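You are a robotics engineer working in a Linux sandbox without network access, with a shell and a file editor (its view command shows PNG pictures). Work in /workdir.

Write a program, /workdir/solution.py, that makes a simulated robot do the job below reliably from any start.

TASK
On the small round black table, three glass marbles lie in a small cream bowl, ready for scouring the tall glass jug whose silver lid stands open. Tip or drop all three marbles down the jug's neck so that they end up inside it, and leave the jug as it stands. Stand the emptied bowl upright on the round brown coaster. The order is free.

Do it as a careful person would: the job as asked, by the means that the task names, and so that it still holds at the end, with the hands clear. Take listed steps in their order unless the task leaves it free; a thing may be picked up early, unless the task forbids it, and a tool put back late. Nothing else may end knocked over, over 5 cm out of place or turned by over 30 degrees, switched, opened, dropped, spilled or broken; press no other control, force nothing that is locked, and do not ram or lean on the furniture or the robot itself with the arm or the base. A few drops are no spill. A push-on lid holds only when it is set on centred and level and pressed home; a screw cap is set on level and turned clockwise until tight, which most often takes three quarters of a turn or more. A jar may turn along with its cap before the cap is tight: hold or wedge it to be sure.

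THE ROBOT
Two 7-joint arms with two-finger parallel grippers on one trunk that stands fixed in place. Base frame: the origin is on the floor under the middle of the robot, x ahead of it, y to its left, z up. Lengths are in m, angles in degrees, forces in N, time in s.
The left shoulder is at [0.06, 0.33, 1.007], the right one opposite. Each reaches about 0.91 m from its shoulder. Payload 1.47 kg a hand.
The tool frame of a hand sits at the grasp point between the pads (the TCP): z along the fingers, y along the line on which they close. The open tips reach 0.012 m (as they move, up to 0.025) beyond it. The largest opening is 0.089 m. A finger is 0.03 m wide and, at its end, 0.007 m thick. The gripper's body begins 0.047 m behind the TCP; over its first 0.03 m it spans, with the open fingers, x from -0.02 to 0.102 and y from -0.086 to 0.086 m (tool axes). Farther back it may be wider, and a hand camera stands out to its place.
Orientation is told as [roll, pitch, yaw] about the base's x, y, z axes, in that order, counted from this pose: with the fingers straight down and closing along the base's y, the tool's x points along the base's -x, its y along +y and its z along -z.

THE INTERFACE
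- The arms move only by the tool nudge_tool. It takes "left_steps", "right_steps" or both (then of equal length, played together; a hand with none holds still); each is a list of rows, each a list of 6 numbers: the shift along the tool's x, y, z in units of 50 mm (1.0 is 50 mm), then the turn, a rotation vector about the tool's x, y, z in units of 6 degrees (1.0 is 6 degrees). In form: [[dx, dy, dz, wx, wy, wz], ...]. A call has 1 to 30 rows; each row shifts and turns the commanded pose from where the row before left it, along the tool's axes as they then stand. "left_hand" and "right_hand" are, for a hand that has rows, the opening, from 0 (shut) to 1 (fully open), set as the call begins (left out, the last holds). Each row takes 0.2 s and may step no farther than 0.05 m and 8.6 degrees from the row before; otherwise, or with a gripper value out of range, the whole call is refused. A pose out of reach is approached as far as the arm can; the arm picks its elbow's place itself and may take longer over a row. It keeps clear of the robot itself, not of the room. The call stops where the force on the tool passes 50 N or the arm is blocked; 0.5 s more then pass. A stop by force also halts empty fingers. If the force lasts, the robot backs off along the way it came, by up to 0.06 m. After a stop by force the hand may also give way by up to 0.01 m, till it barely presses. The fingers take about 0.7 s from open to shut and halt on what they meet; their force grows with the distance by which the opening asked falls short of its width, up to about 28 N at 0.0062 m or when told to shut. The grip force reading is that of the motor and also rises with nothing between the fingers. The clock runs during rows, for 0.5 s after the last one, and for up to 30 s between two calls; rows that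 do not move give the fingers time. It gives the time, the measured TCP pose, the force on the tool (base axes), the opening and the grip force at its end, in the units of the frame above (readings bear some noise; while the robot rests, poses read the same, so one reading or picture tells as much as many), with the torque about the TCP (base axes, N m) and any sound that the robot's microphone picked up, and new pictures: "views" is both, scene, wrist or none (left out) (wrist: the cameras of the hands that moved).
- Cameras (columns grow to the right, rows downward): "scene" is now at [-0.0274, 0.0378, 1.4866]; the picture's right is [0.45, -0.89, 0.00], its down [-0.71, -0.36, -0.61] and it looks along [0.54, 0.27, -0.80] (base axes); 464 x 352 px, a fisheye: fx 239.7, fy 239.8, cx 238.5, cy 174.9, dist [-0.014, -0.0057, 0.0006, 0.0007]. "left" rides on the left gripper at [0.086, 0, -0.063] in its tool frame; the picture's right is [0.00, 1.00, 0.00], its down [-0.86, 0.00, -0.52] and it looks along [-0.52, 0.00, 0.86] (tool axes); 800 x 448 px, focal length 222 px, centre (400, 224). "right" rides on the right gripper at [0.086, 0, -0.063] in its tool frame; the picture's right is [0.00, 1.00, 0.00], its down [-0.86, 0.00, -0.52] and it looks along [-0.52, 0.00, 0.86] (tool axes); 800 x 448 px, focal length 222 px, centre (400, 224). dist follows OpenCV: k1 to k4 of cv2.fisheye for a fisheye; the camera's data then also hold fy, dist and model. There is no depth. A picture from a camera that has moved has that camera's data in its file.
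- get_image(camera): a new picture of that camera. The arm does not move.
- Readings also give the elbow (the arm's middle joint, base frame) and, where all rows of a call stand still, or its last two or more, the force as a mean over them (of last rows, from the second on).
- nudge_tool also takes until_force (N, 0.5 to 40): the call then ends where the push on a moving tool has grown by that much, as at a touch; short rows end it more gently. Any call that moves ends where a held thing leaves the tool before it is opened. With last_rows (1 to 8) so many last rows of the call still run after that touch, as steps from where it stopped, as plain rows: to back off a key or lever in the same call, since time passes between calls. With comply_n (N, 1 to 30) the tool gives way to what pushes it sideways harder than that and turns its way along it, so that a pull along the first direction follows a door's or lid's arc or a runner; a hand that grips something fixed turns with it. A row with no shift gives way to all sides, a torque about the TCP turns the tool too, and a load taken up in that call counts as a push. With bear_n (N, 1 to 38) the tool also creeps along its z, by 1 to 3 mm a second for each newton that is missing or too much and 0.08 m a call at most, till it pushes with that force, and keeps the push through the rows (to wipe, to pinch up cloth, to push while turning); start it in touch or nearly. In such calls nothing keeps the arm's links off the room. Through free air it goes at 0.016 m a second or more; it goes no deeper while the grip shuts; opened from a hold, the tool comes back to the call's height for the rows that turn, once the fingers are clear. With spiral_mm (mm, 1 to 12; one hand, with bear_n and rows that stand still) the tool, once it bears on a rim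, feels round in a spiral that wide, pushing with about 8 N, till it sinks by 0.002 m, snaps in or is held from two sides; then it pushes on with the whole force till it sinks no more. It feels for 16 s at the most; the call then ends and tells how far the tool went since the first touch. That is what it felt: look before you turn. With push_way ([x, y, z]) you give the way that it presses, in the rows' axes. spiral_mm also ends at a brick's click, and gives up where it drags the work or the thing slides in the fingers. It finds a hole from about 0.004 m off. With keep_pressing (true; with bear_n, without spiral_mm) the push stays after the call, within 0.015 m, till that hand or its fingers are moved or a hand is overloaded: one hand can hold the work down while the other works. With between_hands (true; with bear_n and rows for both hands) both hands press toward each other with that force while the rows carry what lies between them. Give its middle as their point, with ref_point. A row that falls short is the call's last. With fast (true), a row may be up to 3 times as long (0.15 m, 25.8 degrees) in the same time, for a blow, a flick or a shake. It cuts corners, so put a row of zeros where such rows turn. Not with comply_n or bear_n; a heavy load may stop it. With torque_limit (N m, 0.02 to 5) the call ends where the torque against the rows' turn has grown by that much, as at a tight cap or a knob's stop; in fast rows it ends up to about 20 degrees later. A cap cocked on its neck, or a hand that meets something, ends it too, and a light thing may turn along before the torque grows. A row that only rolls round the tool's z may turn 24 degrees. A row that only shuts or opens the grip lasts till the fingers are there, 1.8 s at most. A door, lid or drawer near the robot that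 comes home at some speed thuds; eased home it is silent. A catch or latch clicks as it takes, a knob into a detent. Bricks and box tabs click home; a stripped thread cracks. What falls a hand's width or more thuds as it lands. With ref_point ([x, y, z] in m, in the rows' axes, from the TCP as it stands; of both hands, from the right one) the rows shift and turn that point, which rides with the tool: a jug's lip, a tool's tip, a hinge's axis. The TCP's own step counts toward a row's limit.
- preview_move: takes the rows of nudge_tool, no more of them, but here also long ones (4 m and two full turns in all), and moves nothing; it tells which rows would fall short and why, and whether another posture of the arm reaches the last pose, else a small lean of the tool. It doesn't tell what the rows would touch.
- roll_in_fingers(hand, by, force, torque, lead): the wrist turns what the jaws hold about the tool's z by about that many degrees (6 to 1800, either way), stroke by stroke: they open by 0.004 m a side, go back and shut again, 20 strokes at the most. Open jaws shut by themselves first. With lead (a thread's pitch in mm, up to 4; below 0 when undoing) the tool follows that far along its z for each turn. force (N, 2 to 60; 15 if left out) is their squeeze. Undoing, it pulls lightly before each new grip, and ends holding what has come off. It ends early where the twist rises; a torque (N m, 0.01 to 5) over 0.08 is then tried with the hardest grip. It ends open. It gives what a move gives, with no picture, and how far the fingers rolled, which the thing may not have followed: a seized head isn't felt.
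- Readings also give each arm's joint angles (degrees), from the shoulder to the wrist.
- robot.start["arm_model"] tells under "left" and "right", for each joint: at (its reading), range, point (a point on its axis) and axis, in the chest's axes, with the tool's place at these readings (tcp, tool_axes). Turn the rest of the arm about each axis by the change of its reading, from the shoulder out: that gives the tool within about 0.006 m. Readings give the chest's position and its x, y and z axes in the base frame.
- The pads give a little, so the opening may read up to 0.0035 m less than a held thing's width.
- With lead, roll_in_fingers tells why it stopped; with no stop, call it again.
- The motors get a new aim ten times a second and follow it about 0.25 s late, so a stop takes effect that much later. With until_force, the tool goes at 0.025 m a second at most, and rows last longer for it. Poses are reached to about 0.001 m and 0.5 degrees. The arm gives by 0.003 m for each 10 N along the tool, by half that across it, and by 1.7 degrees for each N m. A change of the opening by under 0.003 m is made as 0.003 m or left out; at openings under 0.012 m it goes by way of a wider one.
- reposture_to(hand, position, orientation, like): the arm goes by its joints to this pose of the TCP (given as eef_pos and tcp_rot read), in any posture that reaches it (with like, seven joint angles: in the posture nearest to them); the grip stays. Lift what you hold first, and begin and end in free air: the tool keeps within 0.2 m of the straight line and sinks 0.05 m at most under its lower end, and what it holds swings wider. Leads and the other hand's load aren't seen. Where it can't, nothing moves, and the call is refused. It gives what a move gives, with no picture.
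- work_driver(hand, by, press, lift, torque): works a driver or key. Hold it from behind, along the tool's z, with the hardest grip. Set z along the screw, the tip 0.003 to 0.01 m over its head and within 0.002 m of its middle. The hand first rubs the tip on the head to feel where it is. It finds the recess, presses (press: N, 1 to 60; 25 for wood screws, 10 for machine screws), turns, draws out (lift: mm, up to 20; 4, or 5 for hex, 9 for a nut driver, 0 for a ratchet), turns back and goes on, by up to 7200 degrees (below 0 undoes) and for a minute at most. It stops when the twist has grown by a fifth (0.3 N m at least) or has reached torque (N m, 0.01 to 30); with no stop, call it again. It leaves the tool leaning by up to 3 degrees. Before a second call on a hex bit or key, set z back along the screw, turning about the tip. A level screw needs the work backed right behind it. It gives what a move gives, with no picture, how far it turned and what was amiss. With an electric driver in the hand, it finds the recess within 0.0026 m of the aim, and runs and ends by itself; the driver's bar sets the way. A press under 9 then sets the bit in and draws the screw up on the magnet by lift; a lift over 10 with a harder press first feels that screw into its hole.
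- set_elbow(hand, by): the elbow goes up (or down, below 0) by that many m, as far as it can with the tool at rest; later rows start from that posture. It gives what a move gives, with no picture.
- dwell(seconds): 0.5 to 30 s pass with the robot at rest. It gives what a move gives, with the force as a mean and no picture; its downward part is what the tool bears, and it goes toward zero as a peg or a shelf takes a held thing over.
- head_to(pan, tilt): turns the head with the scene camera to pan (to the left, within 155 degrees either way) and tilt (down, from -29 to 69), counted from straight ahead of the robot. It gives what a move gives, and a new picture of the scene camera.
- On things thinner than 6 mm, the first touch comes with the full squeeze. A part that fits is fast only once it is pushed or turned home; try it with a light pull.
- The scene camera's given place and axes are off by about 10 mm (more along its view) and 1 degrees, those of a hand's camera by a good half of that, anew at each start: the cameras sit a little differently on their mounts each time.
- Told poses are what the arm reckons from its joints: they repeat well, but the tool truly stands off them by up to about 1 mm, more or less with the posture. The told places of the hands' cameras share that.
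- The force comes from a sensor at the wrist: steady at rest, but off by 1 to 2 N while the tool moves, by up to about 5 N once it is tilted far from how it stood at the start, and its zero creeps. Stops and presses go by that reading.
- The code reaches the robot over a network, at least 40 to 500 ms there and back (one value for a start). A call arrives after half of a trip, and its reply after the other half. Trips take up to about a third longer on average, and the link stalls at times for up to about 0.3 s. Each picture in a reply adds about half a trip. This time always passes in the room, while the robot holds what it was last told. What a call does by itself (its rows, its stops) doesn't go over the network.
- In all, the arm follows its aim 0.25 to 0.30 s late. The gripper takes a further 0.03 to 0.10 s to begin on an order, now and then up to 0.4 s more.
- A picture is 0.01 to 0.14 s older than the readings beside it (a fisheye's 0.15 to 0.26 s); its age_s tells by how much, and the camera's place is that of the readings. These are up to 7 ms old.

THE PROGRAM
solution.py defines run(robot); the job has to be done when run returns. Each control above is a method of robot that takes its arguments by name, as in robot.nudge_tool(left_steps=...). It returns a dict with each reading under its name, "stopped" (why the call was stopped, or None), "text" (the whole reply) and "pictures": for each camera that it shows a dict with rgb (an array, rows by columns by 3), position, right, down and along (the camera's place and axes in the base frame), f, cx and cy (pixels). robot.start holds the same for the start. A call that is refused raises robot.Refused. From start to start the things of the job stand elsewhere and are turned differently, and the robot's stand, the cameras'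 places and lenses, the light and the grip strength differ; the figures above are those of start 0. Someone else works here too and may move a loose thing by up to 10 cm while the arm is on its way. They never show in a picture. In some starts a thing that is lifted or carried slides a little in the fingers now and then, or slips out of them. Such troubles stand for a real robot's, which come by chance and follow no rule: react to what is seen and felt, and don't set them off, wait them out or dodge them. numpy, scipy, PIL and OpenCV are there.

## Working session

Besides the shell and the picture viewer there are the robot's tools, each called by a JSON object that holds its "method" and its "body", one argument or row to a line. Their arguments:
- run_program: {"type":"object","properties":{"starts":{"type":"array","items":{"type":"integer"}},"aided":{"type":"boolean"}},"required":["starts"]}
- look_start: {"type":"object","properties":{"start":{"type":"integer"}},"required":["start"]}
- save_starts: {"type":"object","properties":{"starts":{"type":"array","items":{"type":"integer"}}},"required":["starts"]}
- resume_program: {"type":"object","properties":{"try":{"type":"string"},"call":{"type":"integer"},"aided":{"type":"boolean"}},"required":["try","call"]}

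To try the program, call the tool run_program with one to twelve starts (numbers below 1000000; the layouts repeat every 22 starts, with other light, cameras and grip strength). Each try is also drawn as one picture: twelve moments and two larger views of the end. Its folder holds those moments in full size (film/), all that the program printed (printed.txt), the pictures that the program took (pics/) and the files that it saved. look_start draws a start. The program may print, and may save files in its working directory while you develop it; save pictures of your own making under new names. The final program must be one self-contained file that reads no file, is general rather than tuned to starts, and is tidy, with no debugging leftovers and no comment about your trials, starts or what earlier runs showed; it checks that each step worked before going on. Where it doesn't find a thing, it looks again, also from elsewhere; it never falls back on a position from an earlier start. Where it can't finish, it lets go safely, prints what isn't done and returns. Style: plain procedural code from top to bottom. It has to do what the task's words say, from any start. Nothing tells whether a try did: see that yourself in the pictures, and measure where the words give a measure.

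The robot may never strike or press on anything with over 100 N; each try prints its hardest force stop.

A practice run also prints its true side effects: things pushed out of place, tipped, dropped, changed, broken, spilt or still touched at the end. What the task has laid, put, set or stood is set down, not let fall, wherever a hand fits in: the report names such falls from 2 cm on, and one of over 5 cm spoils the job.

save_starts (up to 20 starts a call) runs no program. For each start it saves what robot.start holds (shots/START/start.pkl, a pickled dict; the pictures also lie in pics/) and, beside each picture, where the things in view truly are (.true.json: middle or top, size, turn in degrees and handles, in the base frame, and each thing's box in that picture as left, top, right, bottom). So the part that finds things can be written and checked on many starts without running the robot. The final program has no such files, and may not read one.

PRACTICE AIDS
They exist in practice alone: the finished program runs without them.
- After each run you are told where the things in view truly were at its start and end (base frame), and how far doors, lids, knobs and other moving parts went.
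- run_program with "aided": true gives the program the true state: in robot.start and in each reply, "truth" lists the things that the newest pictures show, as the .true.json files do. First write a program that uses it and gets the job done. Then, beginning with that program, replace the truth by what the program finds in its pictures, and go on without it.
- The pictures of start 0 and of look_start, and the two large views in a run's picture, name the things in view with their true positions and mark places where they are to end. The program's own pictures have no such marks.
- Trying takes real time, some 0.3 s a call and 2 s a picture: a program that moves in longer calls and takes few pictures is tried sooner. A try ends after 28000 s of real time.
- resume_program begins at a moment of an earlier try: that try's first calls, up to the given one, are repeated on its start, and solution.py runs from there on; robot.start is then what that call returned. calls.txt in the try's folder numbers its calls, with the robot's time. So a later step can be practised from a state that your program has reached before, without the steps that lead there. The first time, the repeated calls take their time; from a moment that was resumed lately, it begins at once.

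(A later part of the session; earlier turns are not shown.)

```bash
cd /workdir/dev && ls && wc -l p_*.py && cat build.sh && cat p_head.py p_move.py
```

```text
a.png
b.png
base.py
build.sh
c1.py
c2.py
c3.py
c4.py
c5.py
common.py
data.py
e1.py
e10.py
e11.py
e12.py
e13.py
e13.txt
e14.py
e15.py
e2.py
e3.py
e4.py
e5.py
e6.py
e7.py
e8.py
e9.py
geo.py
kin.py
lg.py
m1.py
mc.py
mc1.txt
mc2.txt
mc3.py
mounts.pkl
mounts2.pkl
old
p_aided.py
p_dev.py
p_fault.py
p_head.py
p_main.py
p_move.py
p_see.py
p_survey.py
study.py
summ.py
t1.py
t2.py
t3.py
v.py
x0.npy
   79 p_aided.py
   16 p_dev.py
   19 p_fault.py
   94 p_head.py
  406 p_main.py
  291 p_move.py
  214 p_see.py
   20 p_survey.py
 1139 total
cd /workdir/dev
if [ "$1" = fault ]; then cat p_head.py p_dev.py p_fault.py p_move.py p_see.py p_survey.py p_main.py | sed 's/tilt=np.array(\[0, 36\])/tilt=np.array(job.get("tilts", [0, 36]))/' > ../solution.py
elif [ "$1" = final ]; then cat p_head.py p_move.py p_see.py p_survey.py p_main.py | grep -v '#DEV$' | sed 's/, loud=True//' > ../solution.py
else cat p_head.py p_dev.py p_move.py p_see.py p_survey.py p_main.py | grep -v '^ *fault(' > ../solution.py; fi
python -c "import ast;ast.parse(open('/workdir/solution.py').read())"
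"""Tip three marbles from a bowl into a jug, then stand the bowl on a coaster.

Poses are 4x4 matrices in the base frame. The bowl's frame has its origin in the
middle of the rim, z along its axis and x toward the spot that the fingers hold.
"""
import cv2
import numpy as np
from scipy.optimize import least_squares
from scipy.spatial.transform import Rotation

X, Y, Z = np.eye(3)
DEG = np.pi / 180
HANDS = ("left", "right")

# Sizes of the things, in m.
BOWL_RADIUS, BOWL_FOOT, BOWL_HEIGHT, BOWL_FLARE = 0.050, 0.030, 0.0395, 25 * DEG
COASTER_RADIUS, COASTER_HEIGHT = 0.044, 0.005
JUG_RADIUS, JUG_HEIGHT, MOUTH_RADIUS, COLLAR_RADIUS, LID_HEIGHT = 0.066, 0.3015, 0.0289, 0.0333, 0.075
NECK_RADIUS, NECK_DEPTH, JUG_BOTTOM = 0.0225, 0.07, 0.008
MARBLES, MARBLE_RADIUS = 3, 0.010
TABLE_RADIUS, TABLE_EDGE = 0.200, 0.019
# Rings of the open lid (distance from the jug's axis, height over the mouth, radius, weight): two edges, a plain face.
LID_RINGS = ((0.040, 0.036, 0.0316, 1), (0.053, 0.032, 0.029, 0.5), (0.040, 0.036, 0.025, -0.4), (0.040, 0.036, 0.016, -0.4))
TOPS = {"bowl": BOWL_HEIGHT, "coaster": COASTER_HEIGHT, "mouth": JUG_HEIGHT}

# Scores from which a thing counts as seen.
LEAST_SCORE = {"table": 0.2, "bowl": 0.45, "coaster": 0.4, "mouth": 0.3, "held bowl": 0.3, "marble in bowl": 0.4,
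               "marble in jug": 0.7}

# The hand camera in the tool frame, and the height over the table at which a hand clears the jug.
CAMERA_PLACE, CAMERA_SIGHT = np.array([0.086, 0, -0.063]), np.array([-0.52, 0, 0.86])
SAFE_HEIGHT = 0.49
FINGER_OUTLINE = ((0.008, 0.026), (0.013, -0.012), (0.024, -0.024), (0.05, -0.05))

# How the bowl is held and tipped.
GRIP_PITCH, GRIP_DEPTH, RIM_OPENING, SLIDE_OPENING = 30 * DEG, 0.027, 0.33, 0.16
LIP_SETBACK, LIP_GAP, AIMING_TILT, FULL_TILT = 0.014, 0.009, 48 * DEG, 85 * DEG


# ---------------------------------------------------------------- poses

def shift(vector):
    vector = np.asarray(vector, float)
    pose = np.zeros(vector.shape[:-1] + (4, 4)) + np.eye(4)
    pose[..., :3, 3] = vector
    return pose


def turn(axis, angle=1.0):
    vector = np.asarray(axis) * np.asarray(angle, float)[..., None]
    pose = np.zeros(vector.shape[:-1] + (4, 4)) + np.eye(4)
    pose[..., :3, :3] = Rotation.from_rotvec(vector.reshape(-1, 3)).as_matrix().reshape(vector.shape + (3,))
    return pose


def rotation_vector(pose):
    return Rotation.from_matrix(pose[..., :3, :3].reshape(-1, 3, 3)).as_rotvec().reshape(pose.shape[:-2] + (3,))


def inverse(pose):
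    return np.linalg.inv(pose)


def apply(pose, points):
    return points @ np.swapaxes(pose[..., :3, :3], -1, -2) + pose[..., None, :3, 3]


def heading(angle):
    return np.stack([np.cos(angle), np.sin(angle), np.zeros(np.shape(angle))], -1)


def azimuth(vector):
    return np.arctan2(vector[..., 1], vector[..., 0])


def wrap(angle):
    return (angle + np.pi) % (2 * np.pi) - np.pi


def norm(vector):
    return np.linalg.norm(vector, axis=-1)


def between(start, end, count):
    """Poses on the straight way from start (left out) to end, along a new first axis."""
    part = np.arange(1, count + 1).reshape((-1,) + (1,) * (max(start.ndim, end.ndim) - 2)) / count
    poses = start @ turn(rotation_vector(inverse(start) @ end), part)
    poses[..., :3, 3] = start[..., :3, 3] + (end - start)[..., :3, 3] * part[..., None]
    return poses


FINGERS_DOWN = turn(Y, np.pi)


# ---------------------------------------------------------------- moving

def tool_pose(job, hand):
    pose = shift(job["reading"][hand + "_eef_pos"])
    pose[:3, :3] = Rotation.from_euler("xyz", job["reading"][hand + "_tcp_rot"], degrees=True).as_matrix()
    return pose @ FINGERS_DOWN


def joints(job, hand):
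    return np.array(job["reading"][hand + "_joint angles"]) * DEG


def is_near(pose, other, distance, angle):
    step = inverse(pose) @ other
    return norm(step[:3, 3]) < distance and norm(rotation_vector(step)) < angle


def follow(job, hand, poses, opening=None, pace=0.035, swing=7 * DEG, **options):
    """Move the tool through the poses; tell whether it came to the last one."""
    way = [tool_pose(job, hand)]
    for pose in poses:
        step = inverse(way[-1]) @ pose
        count = np.ceil(max(norm(step[:3, 3]) / pace, norm(rotation_vector(step)) / swing, 1e-6))
        way.extend(between(way[-1], pose, int(count)))
    way = np.array(way)
    steps = inverse(way[:-1]) @ way[1:]
    rows = np.hstack([steps[:, :3, 3] / 0.05, rotation_vector(steps) / (6 * DEG)])
    if opening is not None:
        options[hand + "_hand"] = opening
    for first in range(0, len(rows), 30):
        job["reading"] = job["robot"].nudge_tool(**{hand + "_steps": rows[first:first + 30].tolist()}, **options)
        aim = way[min(first + 30, len(rows))]
        trace(job, hand, aim) #DEV
        if job["reading"]["stopped"] or not is_near(tool_pose(job, hand), aim, 0.008, 4 * DEG):
            return False
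    return True


def set_fingers(job, hand, opening):
    follow(job, hand, [tool_pose(job, hand)] * 4, opening)


def reposture(job, hand, pose, like):
    """Go by the joints to the pose; tell whether the tool came there."""
    angles = Rotation.from_matrix((pose @ FINGERS_DOWN)[:3, :3]).as_euler("xyz", degrees=True)
    try:
        job["reading"] = job["robot"].reposture_to(hand=hand, position=pose[:3, 3].tolist(),
                                                   orientation=angles.tolist(), like=(like / DEG).tolist())
    except job["robot"].Refused as refusal:
        print("refused", refusal) #DEV
        return False
    trace(job, hand, pose) #DEV
    return is_near(tool_pose(job, hand), pose, 0.008, 4 * DEG)


# ---------------------------------------------------------------- arm model

# Balls (x, y, z, radius) that wrap the hand, with its fingers nearly shut, in the tool frame.
HAND_BALLS = np.array([
    [0, 0, 0.005, 0.025], [0, 0.025, -0.04, 0.03], [0, -0.025, -0.04, 0.03], [0, 0.02, -0.09, 0.042],
    [0, -0.02, -0.09, 0.042], [0, 0, -0.13, 0.05], [0, 0, -0.18, 0.047], [0, 0, -0.24, 0.055],
    [0.08, 0.02, -0.07, 0.03], [0.08, -0.02, -0.07, 0.03], [0.05, 0, -0.08, 0.03]])


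def arm_model(start, hand):
    model, chest = start["arm_model"][hand], np.array(start["chest position"])
    tool = shift(chest + model["tcp"])
    tool[:3, :3] = Rotation.from_matrix(np.transpose(model["tool_axes"])).as_matrix()
    axes = np.array(model["axis"])
    return {"at": np.array(model["at"]) * DEG, "limits": np.transpose(model["range"]) * DEG,
            "points": chest + model["point"], "axes": axes / norm(axes)[:, None], "tool": tool}


def forward(arm, angles):
    """Tool poses, joint points and joint axes for rows of joint angles."""
    turns = turn(arm["axes"], angles - arm["at"])
    turns[..., :3, 3] = arm["points"] - (turns[..., :3, :3] @ arm["points"][..., None])[..., 0]
    pose, points, axes = np.eye(4), [], []
    for joint in range(7):
        pose = pose @ turns[:, joint]
        points.append(pose[:, :3, :3] @ arm["points"][joint] + pose[:, :3, 3])
        axes.append(pose[:, :3, :3] @ arm["axes"][joint])
    return pose @ arm["tool"], np.stack(points, 1), np.stack(axes, 1)


def step_toward(arm, angles, goal):
    """One least-motion step of the joints, which is how the arm follows its rows."""
    tool, points, axes = forward(arm, angles)
    jacobian = np.concatenate([np.cross(axes, tool[:, None, :3, 3] - points), axes], 2)
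    miss = np.hstack([(goal - tool)[:, :3, 3], rotation_vector(goal[:, :3, :3] @ np.swapaxes(tool[:, :3, :3], 1, 2))])
    weights = np.linalg.solve(np.swapaxes(jacobian, 1, 2) @ jacobian + 2e-4 * np.eye(6), miss[..., None])
    return angles + np.clip((jacobian @ weights)[..., 0], -0.5, 0.5)


def natural_posture(arm, goal):
    """Joint angles with the elbow up for each of the tool poses."""
    angles = np.zeros((len(goal), 7)) + [0, 0.2, 0, 1.6, 0, 1.4, 0]
    angles[:, 0] = azimuth(goal[:, :3, 3] - 0.25 * goal[:, :3, 2] - arm["points"][0]) * arm["axes"][0, 2]
    tool, _, axes = forward(arm, angles)
    rest = inverse(tool) @ goal
    twist = np.arctan2(rest[:, 1, 0] - rest[:, 0, 1], rest[:, 0, 0] + rest[:, 1, 1])
    angles[:, 6] = twist * np.sum(axes[:, 6] * tool[:, :3, 2], 1)
    for pose in list(between(forward(arm, angles)[0], goal, 12)) + [goal] * 4:
        angles = step_toward(arm, angles, pose)
    return wrap(angles)


def arm_balls(tool, points):
    """Centres and radii of balls that wrap the hand and the forearm."""
    part = np.linspace(0, 1, 6)[:, None]
    forearm = points[:, None, 3] * (1 - part) + points[:, None, 5] * part
    return np.concatenate([apply(tool, HAND_BALLS[:, :3]), forearm], 1), np.r_[HAND_BALLS[:, 3], [0.068] * 6]


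def gap(centres, radii, balls):
    square = np.sum(centres ** 2, -1)[..., None] - 2 * centres @ balls[:, :3].T + np.sum(balls[:, :3] ** 2, 1)
    return np.min(np.sqrt(np.maximum(square, 0)) - radii[:, None] - balls[:, 3], (1, 2))


def jug_balls(job):
    """Balls that wrap the jug's body, its handle and (the last ten) its lid."""
    radii = [0.068, 0.066, 0.06, 0.053, 0.046, 0.041, 0.037, 0.036, 0.037, 0.036]
    balls = [[0, 0, -0.28 + 0.028 * level, radius] for level, radius in enumerate(radii)]
    balls += [[0.06 + 0.0056 * level, 0, -0.19 + 0.03 * level, 0.014] for level in range(6)] + [[0.07, 0, -0.015, 0.016]]
    balls += [[0.05 + 0.004 * np.sin(angle), 0.023 * np.cos(angle), 0.036 + 0.023 * np.sin(angle), 0.014]
              for angle in np.arange(8) * np.pi / 4] + [[0.055, 0, 0.034, 0.016], [0.08, 0, 0.03, 0.014]]
    balls = np.array(balls)
    return np.column_stack([apply(shift(job["mouth"]) @ turn(Z, job["lid"]), balls[:, :3]), balls[:, 3]])


def robot_balls(job):
    """Balls that wrap the arms' stands and the front edge of the plate that bears them."""
    shoulders = [job["arms"][hand]["points"][0] for hand in HANDS]
    balls = [[*(shoulder - drop * Z), 0.09] for shoulder in shoulders for drop in (0, 0.1, 0.2)]
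    return np.array(balls + [[0.1, y, shoulders[0][2] - 0.3, 0.06] for y in np.linspace(-0.48, 0.48, 13)])


def penalty(value, least, good):
    """0 from the good value on, 1 at the least value and forbidding beyond it."""
    short = np.maximum((good - value) / (good - least), 0)
    return short ** 2 + 100 * (short > 1)


def try_ways(job, hand, angles, ways, hold=None):
    """Play ways of the tool (steps, ways, 4, 4) on the model: the worst strain and the last angles of each."""
    arm, jug, robot = job["arms"][hand], jug_balls(job), robot_balls(job)
    angles, strain = angles.copy(), np.zeros(len(angles))
    for goals in ways:
        live = strain < 100
        if not live.any():
            break
        before, goal = angles[live], goals[live]
        after = step_toward(arm, step_toward(arm, before, goal), goal)
        tool, points, _ = forward(arm, after)
        centres, radii = arm_balls(tool, points)
        lowest = np.min(centres[:, 1:, 2] - radii[1:], 1) - job["table"]
        cost = (penalty(-norm((tool - goal)[:, :3, 3]), -0.004, -0.001)
                + penalty(-np.max(abs(after - before), 1), -35 * DEG, -18 * DEG)
                + penalty(np.min(np.minimum(after - arm["limits"][0], arm["limits"][1] - after), 1), 6 * DEG, 30 * DEG)
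                + penalty(after[:, 3], 31 * DEG, 55 * DEG) + penalty(-after[:, 3], -165 * DEG, -145 * DEG)
                + penalty(-abs(after[:, 5] - 60 * DEG), -100 * DEG, -70 * DEG)
                + penalty(points[:, 3, 2] - arm["points"][0, 2], -0.06, 0.05)
                + penalty(points[:, 5, 2] - job["table"], 0.15, 0.2) + penalty(lowest, 0.01, 0.015)
                + penalty(gap(centres, radii, jug), 0.008, 0.04) + penalty(gap(centres, radii, robot), 0.02, 0.06))
        if hold is not None:
            rim = apply(goal @ inverse(hold if hold.ndim == 2 else hold[live]), BOWL_RADIUS * heading(np.arange(24) * 15 * DEG))
            cost += penalty(gap(rim, np.zeros(24), jug[-17:]), 0.006, 0.025)
        angles[live], strain[live] = after, np.maximum(strain[live], cost)
    return strain, angles


# ---------------------------------------------------------------- planning

DOWN_THE_WALL = np.array([-np.sin(BOWL_FLARE), 0, -np.cos(BOWL_FLARE)])
BACK_OFF = shift(-0.06 * DOWN_THE_WALL)


def rim_hold(side):
    """The tool's pose in the bowl's frame: pads flat on the wall, the camera raised."""
    pose = np.eye(4)
    pose[:3, :3] = np.column_stack([side * Y, np.cross(DOWN_THE_WALL, side * Y), DOWN_THE_WALL])
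    tip = shift([0.012 * np.sin(GRIP_PITCH), 0, GRIP_DEPTH - 0.015 * np.sin(GRIP_PITCH)])
    return shift((BOWL_RADIUS - 0.005) * X) @ pose @ tip @ turn(Y, GRIP_PITCH) @ shift(-0.025 * Z)


def upright(centre, angle):
    return shift(centre) @ turn(Z, angle)


def raised(job, pose):
    """The bowl's pose lifted to where it clears the lid; from under the handle, the way up leans away from it."""
    place = pose[..., :3, 3]
    away = (place - job["mouth"] - 0.085 * heading(job["lid"])) * [1, 1, 0]
    lean = np.maximum(0.095 / (norm(away) + 1e-6) - 1, 0) * (place[..., 2] < job["mouth"][2] - 0.05)
    height = job["mouth"][2] + LID_HEIGHT + BOWL_HEIGHT + 0.027
    return shift(1.6 * lean[..., None] * away + (height - place[..., 2:]) * Z) @ pose


def carry_way(start, goal, swing, count=24):
    """Bowl poses from start to goal, turning about the vertical by swing on the way."""
    unswung = turn(Z, -swing) @ goal
    unswung[..., :3, 3] = goal[..., :3, 3]
    poses = between(start, unswung, count)
    poses[..., :3, :3] = (turn(Z, np.multiply.outer(np.arange(1, count + 1) / count, swing)) @ poses)[..., :3, :3]
    return poses


def tipped(job, toward, lip, tilt):
    """The bowl tipped toward an azimuth, over the rim's point at the angle lip, just above the mouth."""
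    height = LIP_GAP + BOWL_HEIGHT / np.cos(BOWL_FLARE) * np.maximum(np.cos(tilt + BOWL_FLARE), 0)
    return (shift(job["mouth"] + np.multiply.outer(height, Z)) @ turn(Z, toward) @ shift(-LIP_SETBACK * X)
            @ turn(Y, tilt) @ shift(-BOWL_RADIUS * X) @ turn(Z, -lip))


def branch(plans, **choices):
    """Each of the plans with each combination of the choices."""
    grid = np.meshgrid(np.arange(len(plans["cost"])), *choices.values(), indexing="ij")
    return {**select(plans, grid[0].ravel()), **{name: values.ravel() for name, values in zip(choices, grid[1:])}}


def select(plans, index):
    return {name: values[index] for name, values in plans.items()}


def best(plans, count):
    order = np.argsort(plans["cost"])[:count]
    return select(plans, order[plans["cost"][order] < 100])


def swing_to(plans, angle):
    """The bowl's turn to the azimuth, by the short or the long way round."""
    swing = wrap(angle - azimuth(plans["bowl"][:, :3, 0]))
    return swing - 2 * np.pi * np.sign(swing) * plans["long_way"]


def plan_grasps(job, hand):
    """The best ways to take the bowl by its wall and to lift it."""
    plans = branch({"cost": np.zeros(1)}, side=[1, -1], grasp=np.arange(36) * 10 * DEG)
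    plans["hold"] = np.array([rim_hold(side) for side in plans["side"]])
    standing = upright(job["bowl"], plans["grasp"])
    plans["bowl"] = raised(job, standing)
    plans["posture"] = natural_posture(job["arms"][hand], plans["bowl"] @ BACK_OFF @ plans["hold"])
    way = np.concatenate([between(plans["bowl"] @ BACK_OFF, standing @ BACK_OFF, 10), between(standing @ BACK_OFF, standing, 2)])
    down, angles = try_ways(job, hand, plans["posture"], way @ plans["hold"])
    up, plans["angles"] = try_ways(job, hand, angles, between(standing, plans["bowl"], 14) @ plans["hold"], plans["hold"])
    plans["cost"] = np.maximum(down, up)
    return best(plans, 40)


def plan_pours(job, hand, plans):
    """The best ways on from the plans to tip the bowl over the mouth, from the side that the lid leaves free."""
    plans = branch(plans, toward=job["lid"] + np.linspace(-60, 60, 7) * DEG, lip=np.array([-25, 0, 25]) * DEG,
                   tilt=np.array([0, 36]) * DEG, long_way=[0, 1])
    plans["lip"] = plans["lip"] + azimuth(plans["hold"][:, :3, 2])
    plans["swing"] = swing_to(plans, plans["toward"] - plans["lip"])
    plans = select(plans, abs(plans["swing"]) < 250 * DEG)
    pour = tipped(job, plans["toward"], plans["lip"], np.linspace(plans["tilt"], FULL_TILT + 5 * DEG, 13))
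    above = raised(job, pour[0])
    way = np.concatenate([carry_way(plans["bowl"], above, plans["swing"]),
                          between(above, pour[0], 2), pour[1:], pour[-2::-1], between(pour[0], above, 2)])
    strain, plans["angles"] = try_ways(job, hand, plans["angles"], way @ plans["hold"], plans["hold"])
    plans["cost"] += strain + 0.05 * abs(plans["swing"]) + 0.1 * (plans["toward"] - job["lid"]) ** 2 + plans["tilt"]
    plans["bowl"] = above
    return best(plans, 25)


def plan_settings(job, hand, plans, centre):
    """The best ways on from the plans to stand the bowl with its rim around the centre, and to leave it."""
    plans = branch(plans, setting=np.arange(24) * 15 * DEG, long_way=[0, 1])
    plans["last swing"] = swing_to(plans, plans["setting"])
    plans = select(plans, abs(plans["last swing"]) < 250 * DEG)
    standing = upright(centre, plans["setting"])
    above = raised(job, standing)
    way = np.concatenate([carry_way(plans["bowl"], above, plans["last swing"]), between(above, standing, 14)])
    down, angles = try_ways(job, hand, plans["angles"], way @ plans["hold"], plans["hold"])
    way = np.concatenate([between(standing, standing @ BACK_OFF, 2), between(standing, shift(0.4 * Z) @ standing, 10) @ BACK_OFF])
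    up = try_ways(job, hand, angles, way @ plans["hold"])[0]
    plans["cost"] += np.maximum(down, up) + 0.05 * abs(plans["last swing"])
    return best(plans, 10)


def plan_rest(job, hand, plans):
    """The best way on from the plans, or None. A pour will do alone, as the bowl can be taken anew after it."""
    if not job["emptied"]:
        plans = plan_pours(job, hand, plans)
    whole = plan_settings(job, hand, plans, job["coaster"] + BOWL_HEIGHT * Z)
    if len(whole["cost"]):
        return select(whole, 0)
    if len(plans["cost"]) and not job["emptied"]:
        return {**select(plans, 0), "cost": plans["cost"][0] + 20}
    return None
```

```bash
cd /workdir/dev && cat p_main.py
```

```text
# ---------------------------------------------------------------- looking

class Setback(Exception):
    """A step didn't work out."""


def grip_width(job, hand):
    return job["reading"][hand + "_gripper_width"]


def look(job, hand):
    """A new view with the fingers blanked. A held bowl is measured in it, and then blanked too."""
    reply = job["robot"].get_image(camera=hand)
    keep(job, hand, sys._getframe(1).f_code.co_name, reply) #DEV
    view = make_view(reply["pictures"][hand], hand, tool_pose(job, hand))
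    hide_fingers(job, view, grip_width(job, hand))
    if job["hold"] is not None:
        slide, score = locate_slide(job, view, job["first hold"], job["slide"])
        view["shows bowl"] = score > LEAST_SCORE["held bowl"]
        if view["shows bowl"]:
            job["slide"], job["hold"] = slide, slid(job["first hold"], slide)
        bowl = view["tool"] @ inverse(job["hold"])
        view["shows marble"] = marble_score(job, view, bowl) > LEAST_SCORE["marble in bowl"]
        print("  hold %.2f" % score, (slide[:3] * 1000).round(1), (slide[3:] / DEG).round(1), "marble %.2f" % marble_score(job, view, bowl), "bowl", bowl[:3, 3].round(4)) #DEV
        hide(job, view, apply(bowl, np.r_[circle(BOWL_RADIUS + 0.002), circle(BOWL_FOOT) - BOWL_HEIGHT * Z]))
    return view


def spot(job, views, name):
    """Search as far around the thing's known place as someone may have moved it: its place and the score."""
    place, score = locate(job, views, name, job[name], 0.11)
    print("  spot", name, len(views), "%.2f" % score, place.round(4), ((place - job[name]) * 1000).round(1)) #DEV
    return place, score


def check_place(job, view, name, may_be_hidden=False):
    """Refine the thing's place from the view; raise a setback if it isn't there."""
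    place, score = spot(job, [view], name)
    if score > LEAST_SCORE[name] and norm(place - job[name]) < 0.012:
        job[name] = place
    elif score > LEAST_SCORE[name] + 0.15 or not may_be_hidden:
        raise Setback(f"the {name} isn't seen where it was")


def see_table(job, views):
    def score(centres, width):
        return np.mean([thing_score(job, view, "table", centres, width) for view in views], 0)

    centre, plainness = peak(score, np.array([0.55, 0, 0.6]), [0.35, 0.5, 0.2], [0.02] * 3, 0.016)
    print("  table", centre.round(3), "%.2f" % plainness) #DEV
    if plainness > LEAST_SCORE["table"]:
        job["middle"], job["table"] = centre - TABLE_EDGE * Z, centre[2] - TABLE_EDGE
    return plainness > LEAST_SCORE["table"]


def find_table(job):
    """Find the table with both hands' cameras, and choose the nearer hand."""
    for step in ([0, 0, 0], [0.1, 0, 0.02], [0, 0.12, 0], [0, -0.24, 0], [-0.1, 0.12, 0]):
        for hand in HANDS[::1 if step[1] >= 0 else -1]:
            follow(job, hand, [shift(step) @ tool_pose(job, hand)], 1)
        if see_table(job, [look(job, hand) for hand in HANDS]):
            job.update({name: job["middle"] + height * Z for name, height in TOPS.items()})
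            job["hand"] = min(HANDS, key=lambda hand: norm(job["arms"][hand]["points"][0] - job["middle"]))
            return
    raise Setback("the round table wasn't found")


def see_things(job, hand, views):
    """Find the things in the views ever more closely, and fit the camera's seat along with them."""
    for names, reach, rise in ((("bowl", "coaster"), 0.18, 0), (("mouth",), 0.18, 0), (TOPS, 0.02, 0.025), (TOPS, 0.004, 0.004)):
        job["sightings"] = [old for old in job["sightings"] if old[1] not in names]
        for name in names:
            centre = np.r_[(job["middle"] if reach > 0.1 else job[name])[:2], job["table"] + TOPS[name]]
            found = [(view, *locate(job, [view], name, centre, reach, rise)) for view in views]
            print("  ", name, [round(float(score), 2) for _, _, score in found]) #DEV
            found = [(view, place) for view, place, score in found if score > LEAST_SCORE[name]]
            if len(found) >= 3:
                job[name] = np.median([place for _, place in found], 0)
                job["sightings"] += [sighting(job, view, name, place) for view, place in found]
        if not job["sightings"]:
            raise Setback("nothing was found on the table")
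        agreed = [name for (_, name, _), agrees in zip(job["sightings"], calibrate(job, hand, job["sightings"])) if agrees]
    for name in TOPS:
        if agreed.count(name) < 3 and not (name == "coaster" and job["emptied"]):
            raise Setback(f"the {name} wasn't seen clearly")


def look_around(job, hand):
    """Put the other hand out of the way and view the table from several sides."""
    other = HANDS[hand == "left"]
    shoulder = job["arms"][other]["points"][0]
    aside = shift(shoulder + [0.27, 0.22 * np.sign(shoulder[1]), 0.14]) @ FINGERS_DOWN
    if not reposture(job, other, aside, natural_posture(job["arms"][other], aside[None])[0]):
        raise Setback(f"the {other} hand didn't get out of the way")
    set_fingers(job, hand, 1)
    views = [look(job, hand) for pose, posture in viewpoints(job, hand, job["middle"] + 0.11 * Z, 5 + job["setbacks"])
             if reposture(job, hand, pose, posture)]
    if len(views) < 3:
        raise Setback(f"the {hand} hand didn't get over the table")
    return views


def survey(job, hand):
    """Measure where everything stands."""
    views = look_around(job, hand)
    if not see_table(job, views):
        job["middle"] = None
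        raise Setback("the table wasn't seen from above")
    job["sightings"] = []
    see_things(job, hand, views)
    job["lid"], margin = locate_lid(job, views)
    print("survey", hand, "table %.4f" % job["table"], *[(n, job[n].round(4).tolist()) for n in TOPS], "lid %.0f %.1f" % (job["lid"] / DEG, margin), "mount", (job["mounts"][hand] * 1000).round(1)) #DEV
    if margin < 1:
        raise Setback("the jug's lid wasn't seen clearly")


def choose_plan(job):
    """Survey the table and plan the job, with the other hand if that has it much easier."""
    survey(job, job["hand"])
    fault(job, "plan") #DEV
    plans = {hand: plan_rest(job, hand, plan_grasps(job, hand)) for hand in HANDS}
    costs = {hand: plan["cost"] + 0.5 * (hand != job["hand"]) for hand, plan in plans.items() if plan}
    print("costs", job["hand"], costs) #DEV
    if costs and min(costs, key=costs.get) != job["hand"]:
        job["hand"] = min(costs, key=costs.get)
        survey(job, job["hand"])
        plans[job["hand"]] = plan_rest(job, job["hand"], plan_grasps(job, job["hand"]))
    if plans[job["hand"]] is None:
        raise Setback("no way for the arm was found")
    return plans[job["hand"]]


# ---------------------------------------------------------------- handling the bowl

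def check_grip(job, hand):
    if not 0.003 < grip_width(job, hand) < 0.013:
        job["hold"] = None
        raise Setback("the bowl isn't in the fingers")


def held_bowl(job, hand):
    return tool_pose(job, hand) @ inverse(job["hold"])


def held_plan(job, hand):
    """The present state as the root for plans."""
    return {"cost": np.zeros(1), "bowl": held_bowl(job, hand)[None], "hold": job["hold"][None], "angles": joints(job, hand)[None]}


def carry(job, hand, bowls):
    """Move the held bowl through the poses."""
    arrived = follow(job, hand, np.array(bowls) @ job["hold"])
    check_grip(job, hand)
    if not arrived:
        raise Setback("the arm was held up with the bowl")


def carry_over(job, hand, goal, swing):
    """Carry the bowl over the top of the jug to above the goal."""
    carry(job, hand, carry_way(held_bowl(job, hand), raised(job, goal), swing, 12))


def rise(job, hand):
    """Go up to where the hand clears the jug."""
    if job["hold"] is not None:
        follow(job, hand, [raised(job, held_bowl(job, hand)) @ job["hold"]])
    else:
        pose = tool_pose(job, hand)
        follow(job, hand, [shift(max(job["table"] + SAFE_HEIGHT - pose[2, 3], 0) * Z) @ pose])


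def let_go(job, hand, hold):
    """Open the fingers a little and draw them off the wall of the standing bowl."""
    job["hold"] = None
    set_fingers(job, hand, RIM_OPENING)
    follow(job, hand, [tool_pose(job, hand) @ inverse(hold) @ BACK_OFF @ hold])


def find_again(job, hand):
    """Carry the bowl around over the table, and find the jug and the coaster anew."""
    views = [look(job, hand)]
    for place in job["middle"] + circle(0.09, 4):
        plans = branch(held_plan(job, hand), swing=np.linspace(-45, 45, 7) * DEG)
        goals = raised(job, upright(place, azimuth(plans["bowl"][:, :3, 0]) + plans["swing"]))
        strain = try_ways(job, hand, plans["angles"], carry_way(plans["bowl"], goals, plans["swing"]) @ job["hold"])[0]
        easiest = np.argmin(strain + 0.2 * abs(plans["swing"]))
        if strain[easiest] < 100:
            carry_over(job, hand, goals[easiest], plans["swing"][easiest])
            views.append(look(job, hand))
    for name in ("mouth", "coaster"):
        place, score = spot(job, views, name)
        if score < LEAST_SCORE[name] - 0.05:
            raise Setback(f"the {name} wasn't found again")
        job[name] = place
    lid, margin = locate_lid(job, views)
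    print("  lid %.0f %.1f" % (lid / DEG, margin)) #DEV
    if margin > 1:
        job["lid"] = lid


def take_bowl(job, hand, plan):
    """Pinch the bowl's wall, with one finger inside, and lift it over the top of the jug."""
    fault(job, "high") #DEV
    hold, standing = plan["hold"], upright(job["bowl"], plan["grasp"])
    if not reposture(job, hand, raised(job, standing) @ BACK_OFF @ hold, plan["posture"]):
        raise Setback("the hand didn't get over the bowl")
    view = look(job, hand)
    check_place(job, view, "bowl", True)
    check_place(job, view, "mouth", True)
    fault(job, "pre") #DEV
    if not follow(job, hand, [standing @ BACK_OFF @ hold], RIM_OPENING):
        raise Setback("the hand didn't get down to the bowl")
    view = look(job, hand)
    place, score = locate(job, [view], "bowl", job["bowl"], 0.02, 0.01)
    print("  near bowl %.2f" % score, ((place - job["bowl"]) * 1000).round(1)) #DEV
    if score < LEAST_SCORE["bowl"] or norm((place - job["bowl"])[:2]) > 0.01:
        raise Setback("the bowl isn't seen where it was")
    calibrate(job, hand, job["sightings"] + [sighting(job, view, "bowl", place)])
    print("refit", hand, "table %.4f" % job["table"], *[(n, job[n].round(4).tolist()) for n in TOPS], "mount", (job["mounts"][hand] * 1000).round(1)) #DEV
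    fault(job, "late") #DEV
    standing = upright(job["bowl"], plan["grasp"])
    if not follow(job, hand, [standing @ BACK_OFF @ hold, standing @ shift(-0.010 * DOWN_THE_WALL) @ hold], until_force=5):
        let_go(job, hand, hold)
        raise Setback("a finger met something on its way into the bowl")
    set_fingers(job, hand, SLIDE_OPENING)
    follow(job, hand, [standing @ hold], pace=0.002, until_force=3)
    set_fingers(job, hand, 0)
    if not 0.003 < grip_width(job, hand) < 0.013:
        let_go(job, hand, hold)
        raise Setback("the fingers didn't close on the bowl's wall")
    job.update({"hold": hold, "first hold": hold, "slide": np.zeros(5)})
    carry(job, hand, [shift(0.03 * Z) @ held_bowl(job, hand)])
    if not look(job, hand)["shows bowl"]:
        lower_bowl(job, hand, standing)
        raise Setback("the bowl doesn't hang in the fingers as it should")
    fault(job, "lifted") #DEV
    carry(job, hand, [raised(job, standing)])


def aim_at_mouth(job, hand):
    """Bring the half tipped bowl to just above the mouth, by sight; give the plan that it follows."""
    plan = plan_rest(job, hand, held_plan(job, hand))
    if plan is None:
        put_aside(job, hand)
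        raise Setback("the bowl can't be tipped as it is held")
    print("pour", {k: float(np.round(v / DEG)) for k, v in plan.items() if np.ndim(v) == 0}, plan["cost"]) #DEV
    carry_over(job, hand, tipped(job, plan["toward"], plan["lip"], plan["tilt"]), plan["swing"])
    check_place(job, look(job, hand), "mouth", job["searched"])
    fault(job, "tilt") #DEV
    tilts = np.linspace(plan["tilt"], AIMING_TILT, 9)
    for _ in range(4):
        carry(job, hand, shift(0.02 * Z) @ tipped(job, plan["toward"], plan["lip"], tilts))
        view = look(job, hand)
        check_place(job, view, "mouth", job["searched"])
        tilts = tilts[-1:]
        if is_near(held_bowl(job, hand), shift(0.02 * Z) @ tipped(job, plan["toward"], plan["lip"], AIMING_TILT), 0.004, 4 * DEG):
            break
    return plan


def pour(job, hand):
    """Tip the bowl slowly over the mouth, and see that it has become empty."""
    fault(job, "pour") #DEV
    plan = aim_at_mouth(job, hand)
    tilts = np.linspace(AIMING_TILT, FULL_TILT + 5 * DEG * (job["tippings"] > 0), 30)
    job["tippings"] += 1
    way = tipped(job, plan["toward"], plan["lip"], np.r_[tilts, [tilts[-1]] * 6])
    carry(job, hand, way)
    carry(job, hand, shift(0.025 * Z) @ tipped(job, plan["toward"], plan["lip"], np.linspace(tilts[-1], plan["tilt"], 14)))
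    view = look(job, hand)
    job["emptied"] = (view["shows bowl"] and not view["shows marble"]) or job["tippings"] > 1
    rise(job, hand)
    if not job["emptied"]:
        raise Setback("the bowl wasn't seen to be empty")


def hover_over(job, hand, centre):
    """Carry the bowl to high over the centre, turned so that it can be set down there; tell whether there is a way."""
    plans = plan_settings(job, hand, held_plan(job, hand), centre)
    if len(plans["cost"]):
        print("setting", plans["setting"][0] / DEG, plans["last swing"][0] / DEG, plans["cost"][0]) #DEV
        carry_over(job, hand, upright(centre, plans["setting"][0]), plans["last swing"][0])
    return len(plans["cost"]) > 0


def lower_bowl(job, hand, standing):
    """Lower the bowl until it touches, and let go of it."""
    carry(job, hand, [shift(0.025 * Z) @ standing])
    follow(job, hand, [shift(-0.025 * Z) @ standing @ job["hold"]], pace=0.002, until_force=3)
    check_grip(job, hand)
    print("touch %.1f" % ((held_bowl(job, hand)[2, 3] - standing[2, 3]) * 1000)) #DEV
    if not job["reading"]["stopped"] or held_bowl(job, hand)[2, 3] > standing[2, 3] + 0.018:
        raise Setback("the bowl didn't touch down where it should")
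    let_go(job, hand, job["hold"])


def stand_on_coaster(job, hand):
    """Set the bowl down on the coaster, by sight."""
    fault(job, "coaster") #DEV
    if not hover_over(job, hand, job["coaster"] + BOWL_HEIGHT * Z):
        put_aside(job, hand)
        raise Setback("the bowl can't be set on the coaster as it is held")
    angle = azimuth(held_bowl(job, hand)[:3, 0])
    view = look(job, hand)
    check_place(job, view, "mouth", True)
    check_place(job, view, "coaster", job["searched"])
    for stop, may_be_hidden in ((3, job["searched"]), (0, True)):
        standing = upright(job["coaster"] + BOWL_HEIGHT * Z, angle)
        carry(job, hand, [between(standing, raised(job, standing), 10)[stop]])
        check_place(job, look(job, hand), "coaster", may_be_hidden)
    fault(job, "lower") #DEV
    job["bowl"] = job["coaster"] + BOWL_HEIGHT * Z
    lower_bowl(job, hand, upright(job["bowl"], angle))
    job["stands"] = True
    rise(job, hand)


def is_on_coaster(job, views):
    """Tell whether the views show the bowl at the coaster's place, and no bare coaster elsewhere."""
    (bowl, bowl_score), (coaster, coaster_score) = spot(job, views, "bowl"), spot(job, views, "coaster")
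    if coaster_score > LEAST_SCORE["coaster"]:
        job["coaster"] = coaster
    return bowl_score > LEAST_SCORE["bowl"] and norm((bowl - job["coaster"])[:2]) < 0.012


def look_down_neck(job, hand, view):
    """Views from around the jug's axis, which together show all of its bottom through the neck."""
    poses = turn(Z, np.arange(18) * 20 * DEG) @ FINGERS_DOWN
    poses[:, :3, 3] = job["mouth"] - poses[:, :3, :3] @ (inverse(view["tool"]) @ camera_pose(job, view))[:3, 3]
    poses[:, 2, 3] = job["table"] + SAFE_HEIGHT
    ways = shift(circle(0.021, 5) - 0.08 * Z)[:, None] @ poses
    postures = natural_posture(job["arms"][hand], poses)
    strain = try_ways(job, hand, postures, np.r_[[poses], ways])[0]
    easiest = np.argmin(strain)
    if strain[easiest] >= 100 or not reposture(job, hand, poses[easiest], postures[easiest]):
        raise Setback("the camera didn't get over the jug")
    views = [look(job, hand) for pose in ways[:, easiest] if follow(job, hand, [pose])]
    rise(job, hand)
    return views


def inspect(job, hand):
    """See that the bowl stands on the coaster, and count the marbles in the jug."""
    view = look(job, hand)
    if not (is_on_coaster(job, [view]) or is_on_coaster(job, look_around(job, hand))):
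        job["stands"] = False
        raise Setback("the bowl doesn't stand in the middle of the coaster")
    views = look_down_neck(job, hand, view)
    job["mouth"] = locate(job, views, "mouth", job["mouth"], 0.008)[0]
    job["counted"] = count_marbles(job, views)
    if job["counted"] < MARBLES:
        raise Setback(f"only {job['counted']} marbles are seen in the jug")


def put_aside(job, hand):
    """Stand the bowl on a free spot of the table."""
    spots = np.r_[[job["bowl"]], job["middle"] + circle(0.11, 8)]
    spots[:, 2] = job["table"] + BOWL_HEIGHT
    for centre in spots[norm((spots - job["mouth"])[:, :2]) > JUG_RADIUS + BOWL_RADIUS + 0.01]:
        try:
            if job["hold"] is not None and hover_over(job, hand, centre):
                lower_bowl(job, hand, upright(centre, azimuth(held_bowl(job, hand)[:3, 0])))
        except Setback as setback:
            print(f"Setback: {setback}.")
        rise(job, hand)


# ---------------------------------------------------------------- the job

def do_job(job):
    """Do the steps that are left."""
    if job["middle"] is None:
        find_table(job)
    if not job["stands"]:
        job["searched"] = job["hold"] is not None
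        if job["searched"]:
            find_again(job, job["hand"])
        else:
            plan = choose_plan(job)
            take_bowl(job, job["hand"], plan)
        if not job["emptied"]:
            pour(job, job["hand"])
        stand_on_coaster(job, job["hand"])
    inspect(job, job["hand"])


def run(robot):
    job = {"robot": robot, "reading": robot.start, "arms": {hand: arm_model(robot.start, hand) for hand in HANDS},
           "mounts": {hand: np.zeros(6) for hand in HANDS}, "hand": None, "middle": None, "lid": 0.0, "hold": None,
           "tippings": 0, "emptied": False, "stands": False}
    for job["setbacks"] in range(8):
        try:
            do_job(job)
            print("Done: the marbles are in the jug and the bowl stands on the coaster.", loud=True)
            dump() #DEV
            return
        except Setback as setback:
            print(f"Setback: {setback}.", loud=True)
            if job["hand"]:
                rise(job, job["hand"])
    if job["hold"] is not None:
        put_aside(job, job["hand"])
    if not job["emptied"]:
        print("Not done: the marbles aren't known to be in the jug.", loud=True)
    print("Not done: the bowl isn't known to stand on the coaster.", loud=True)
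    dump() #DEV
```

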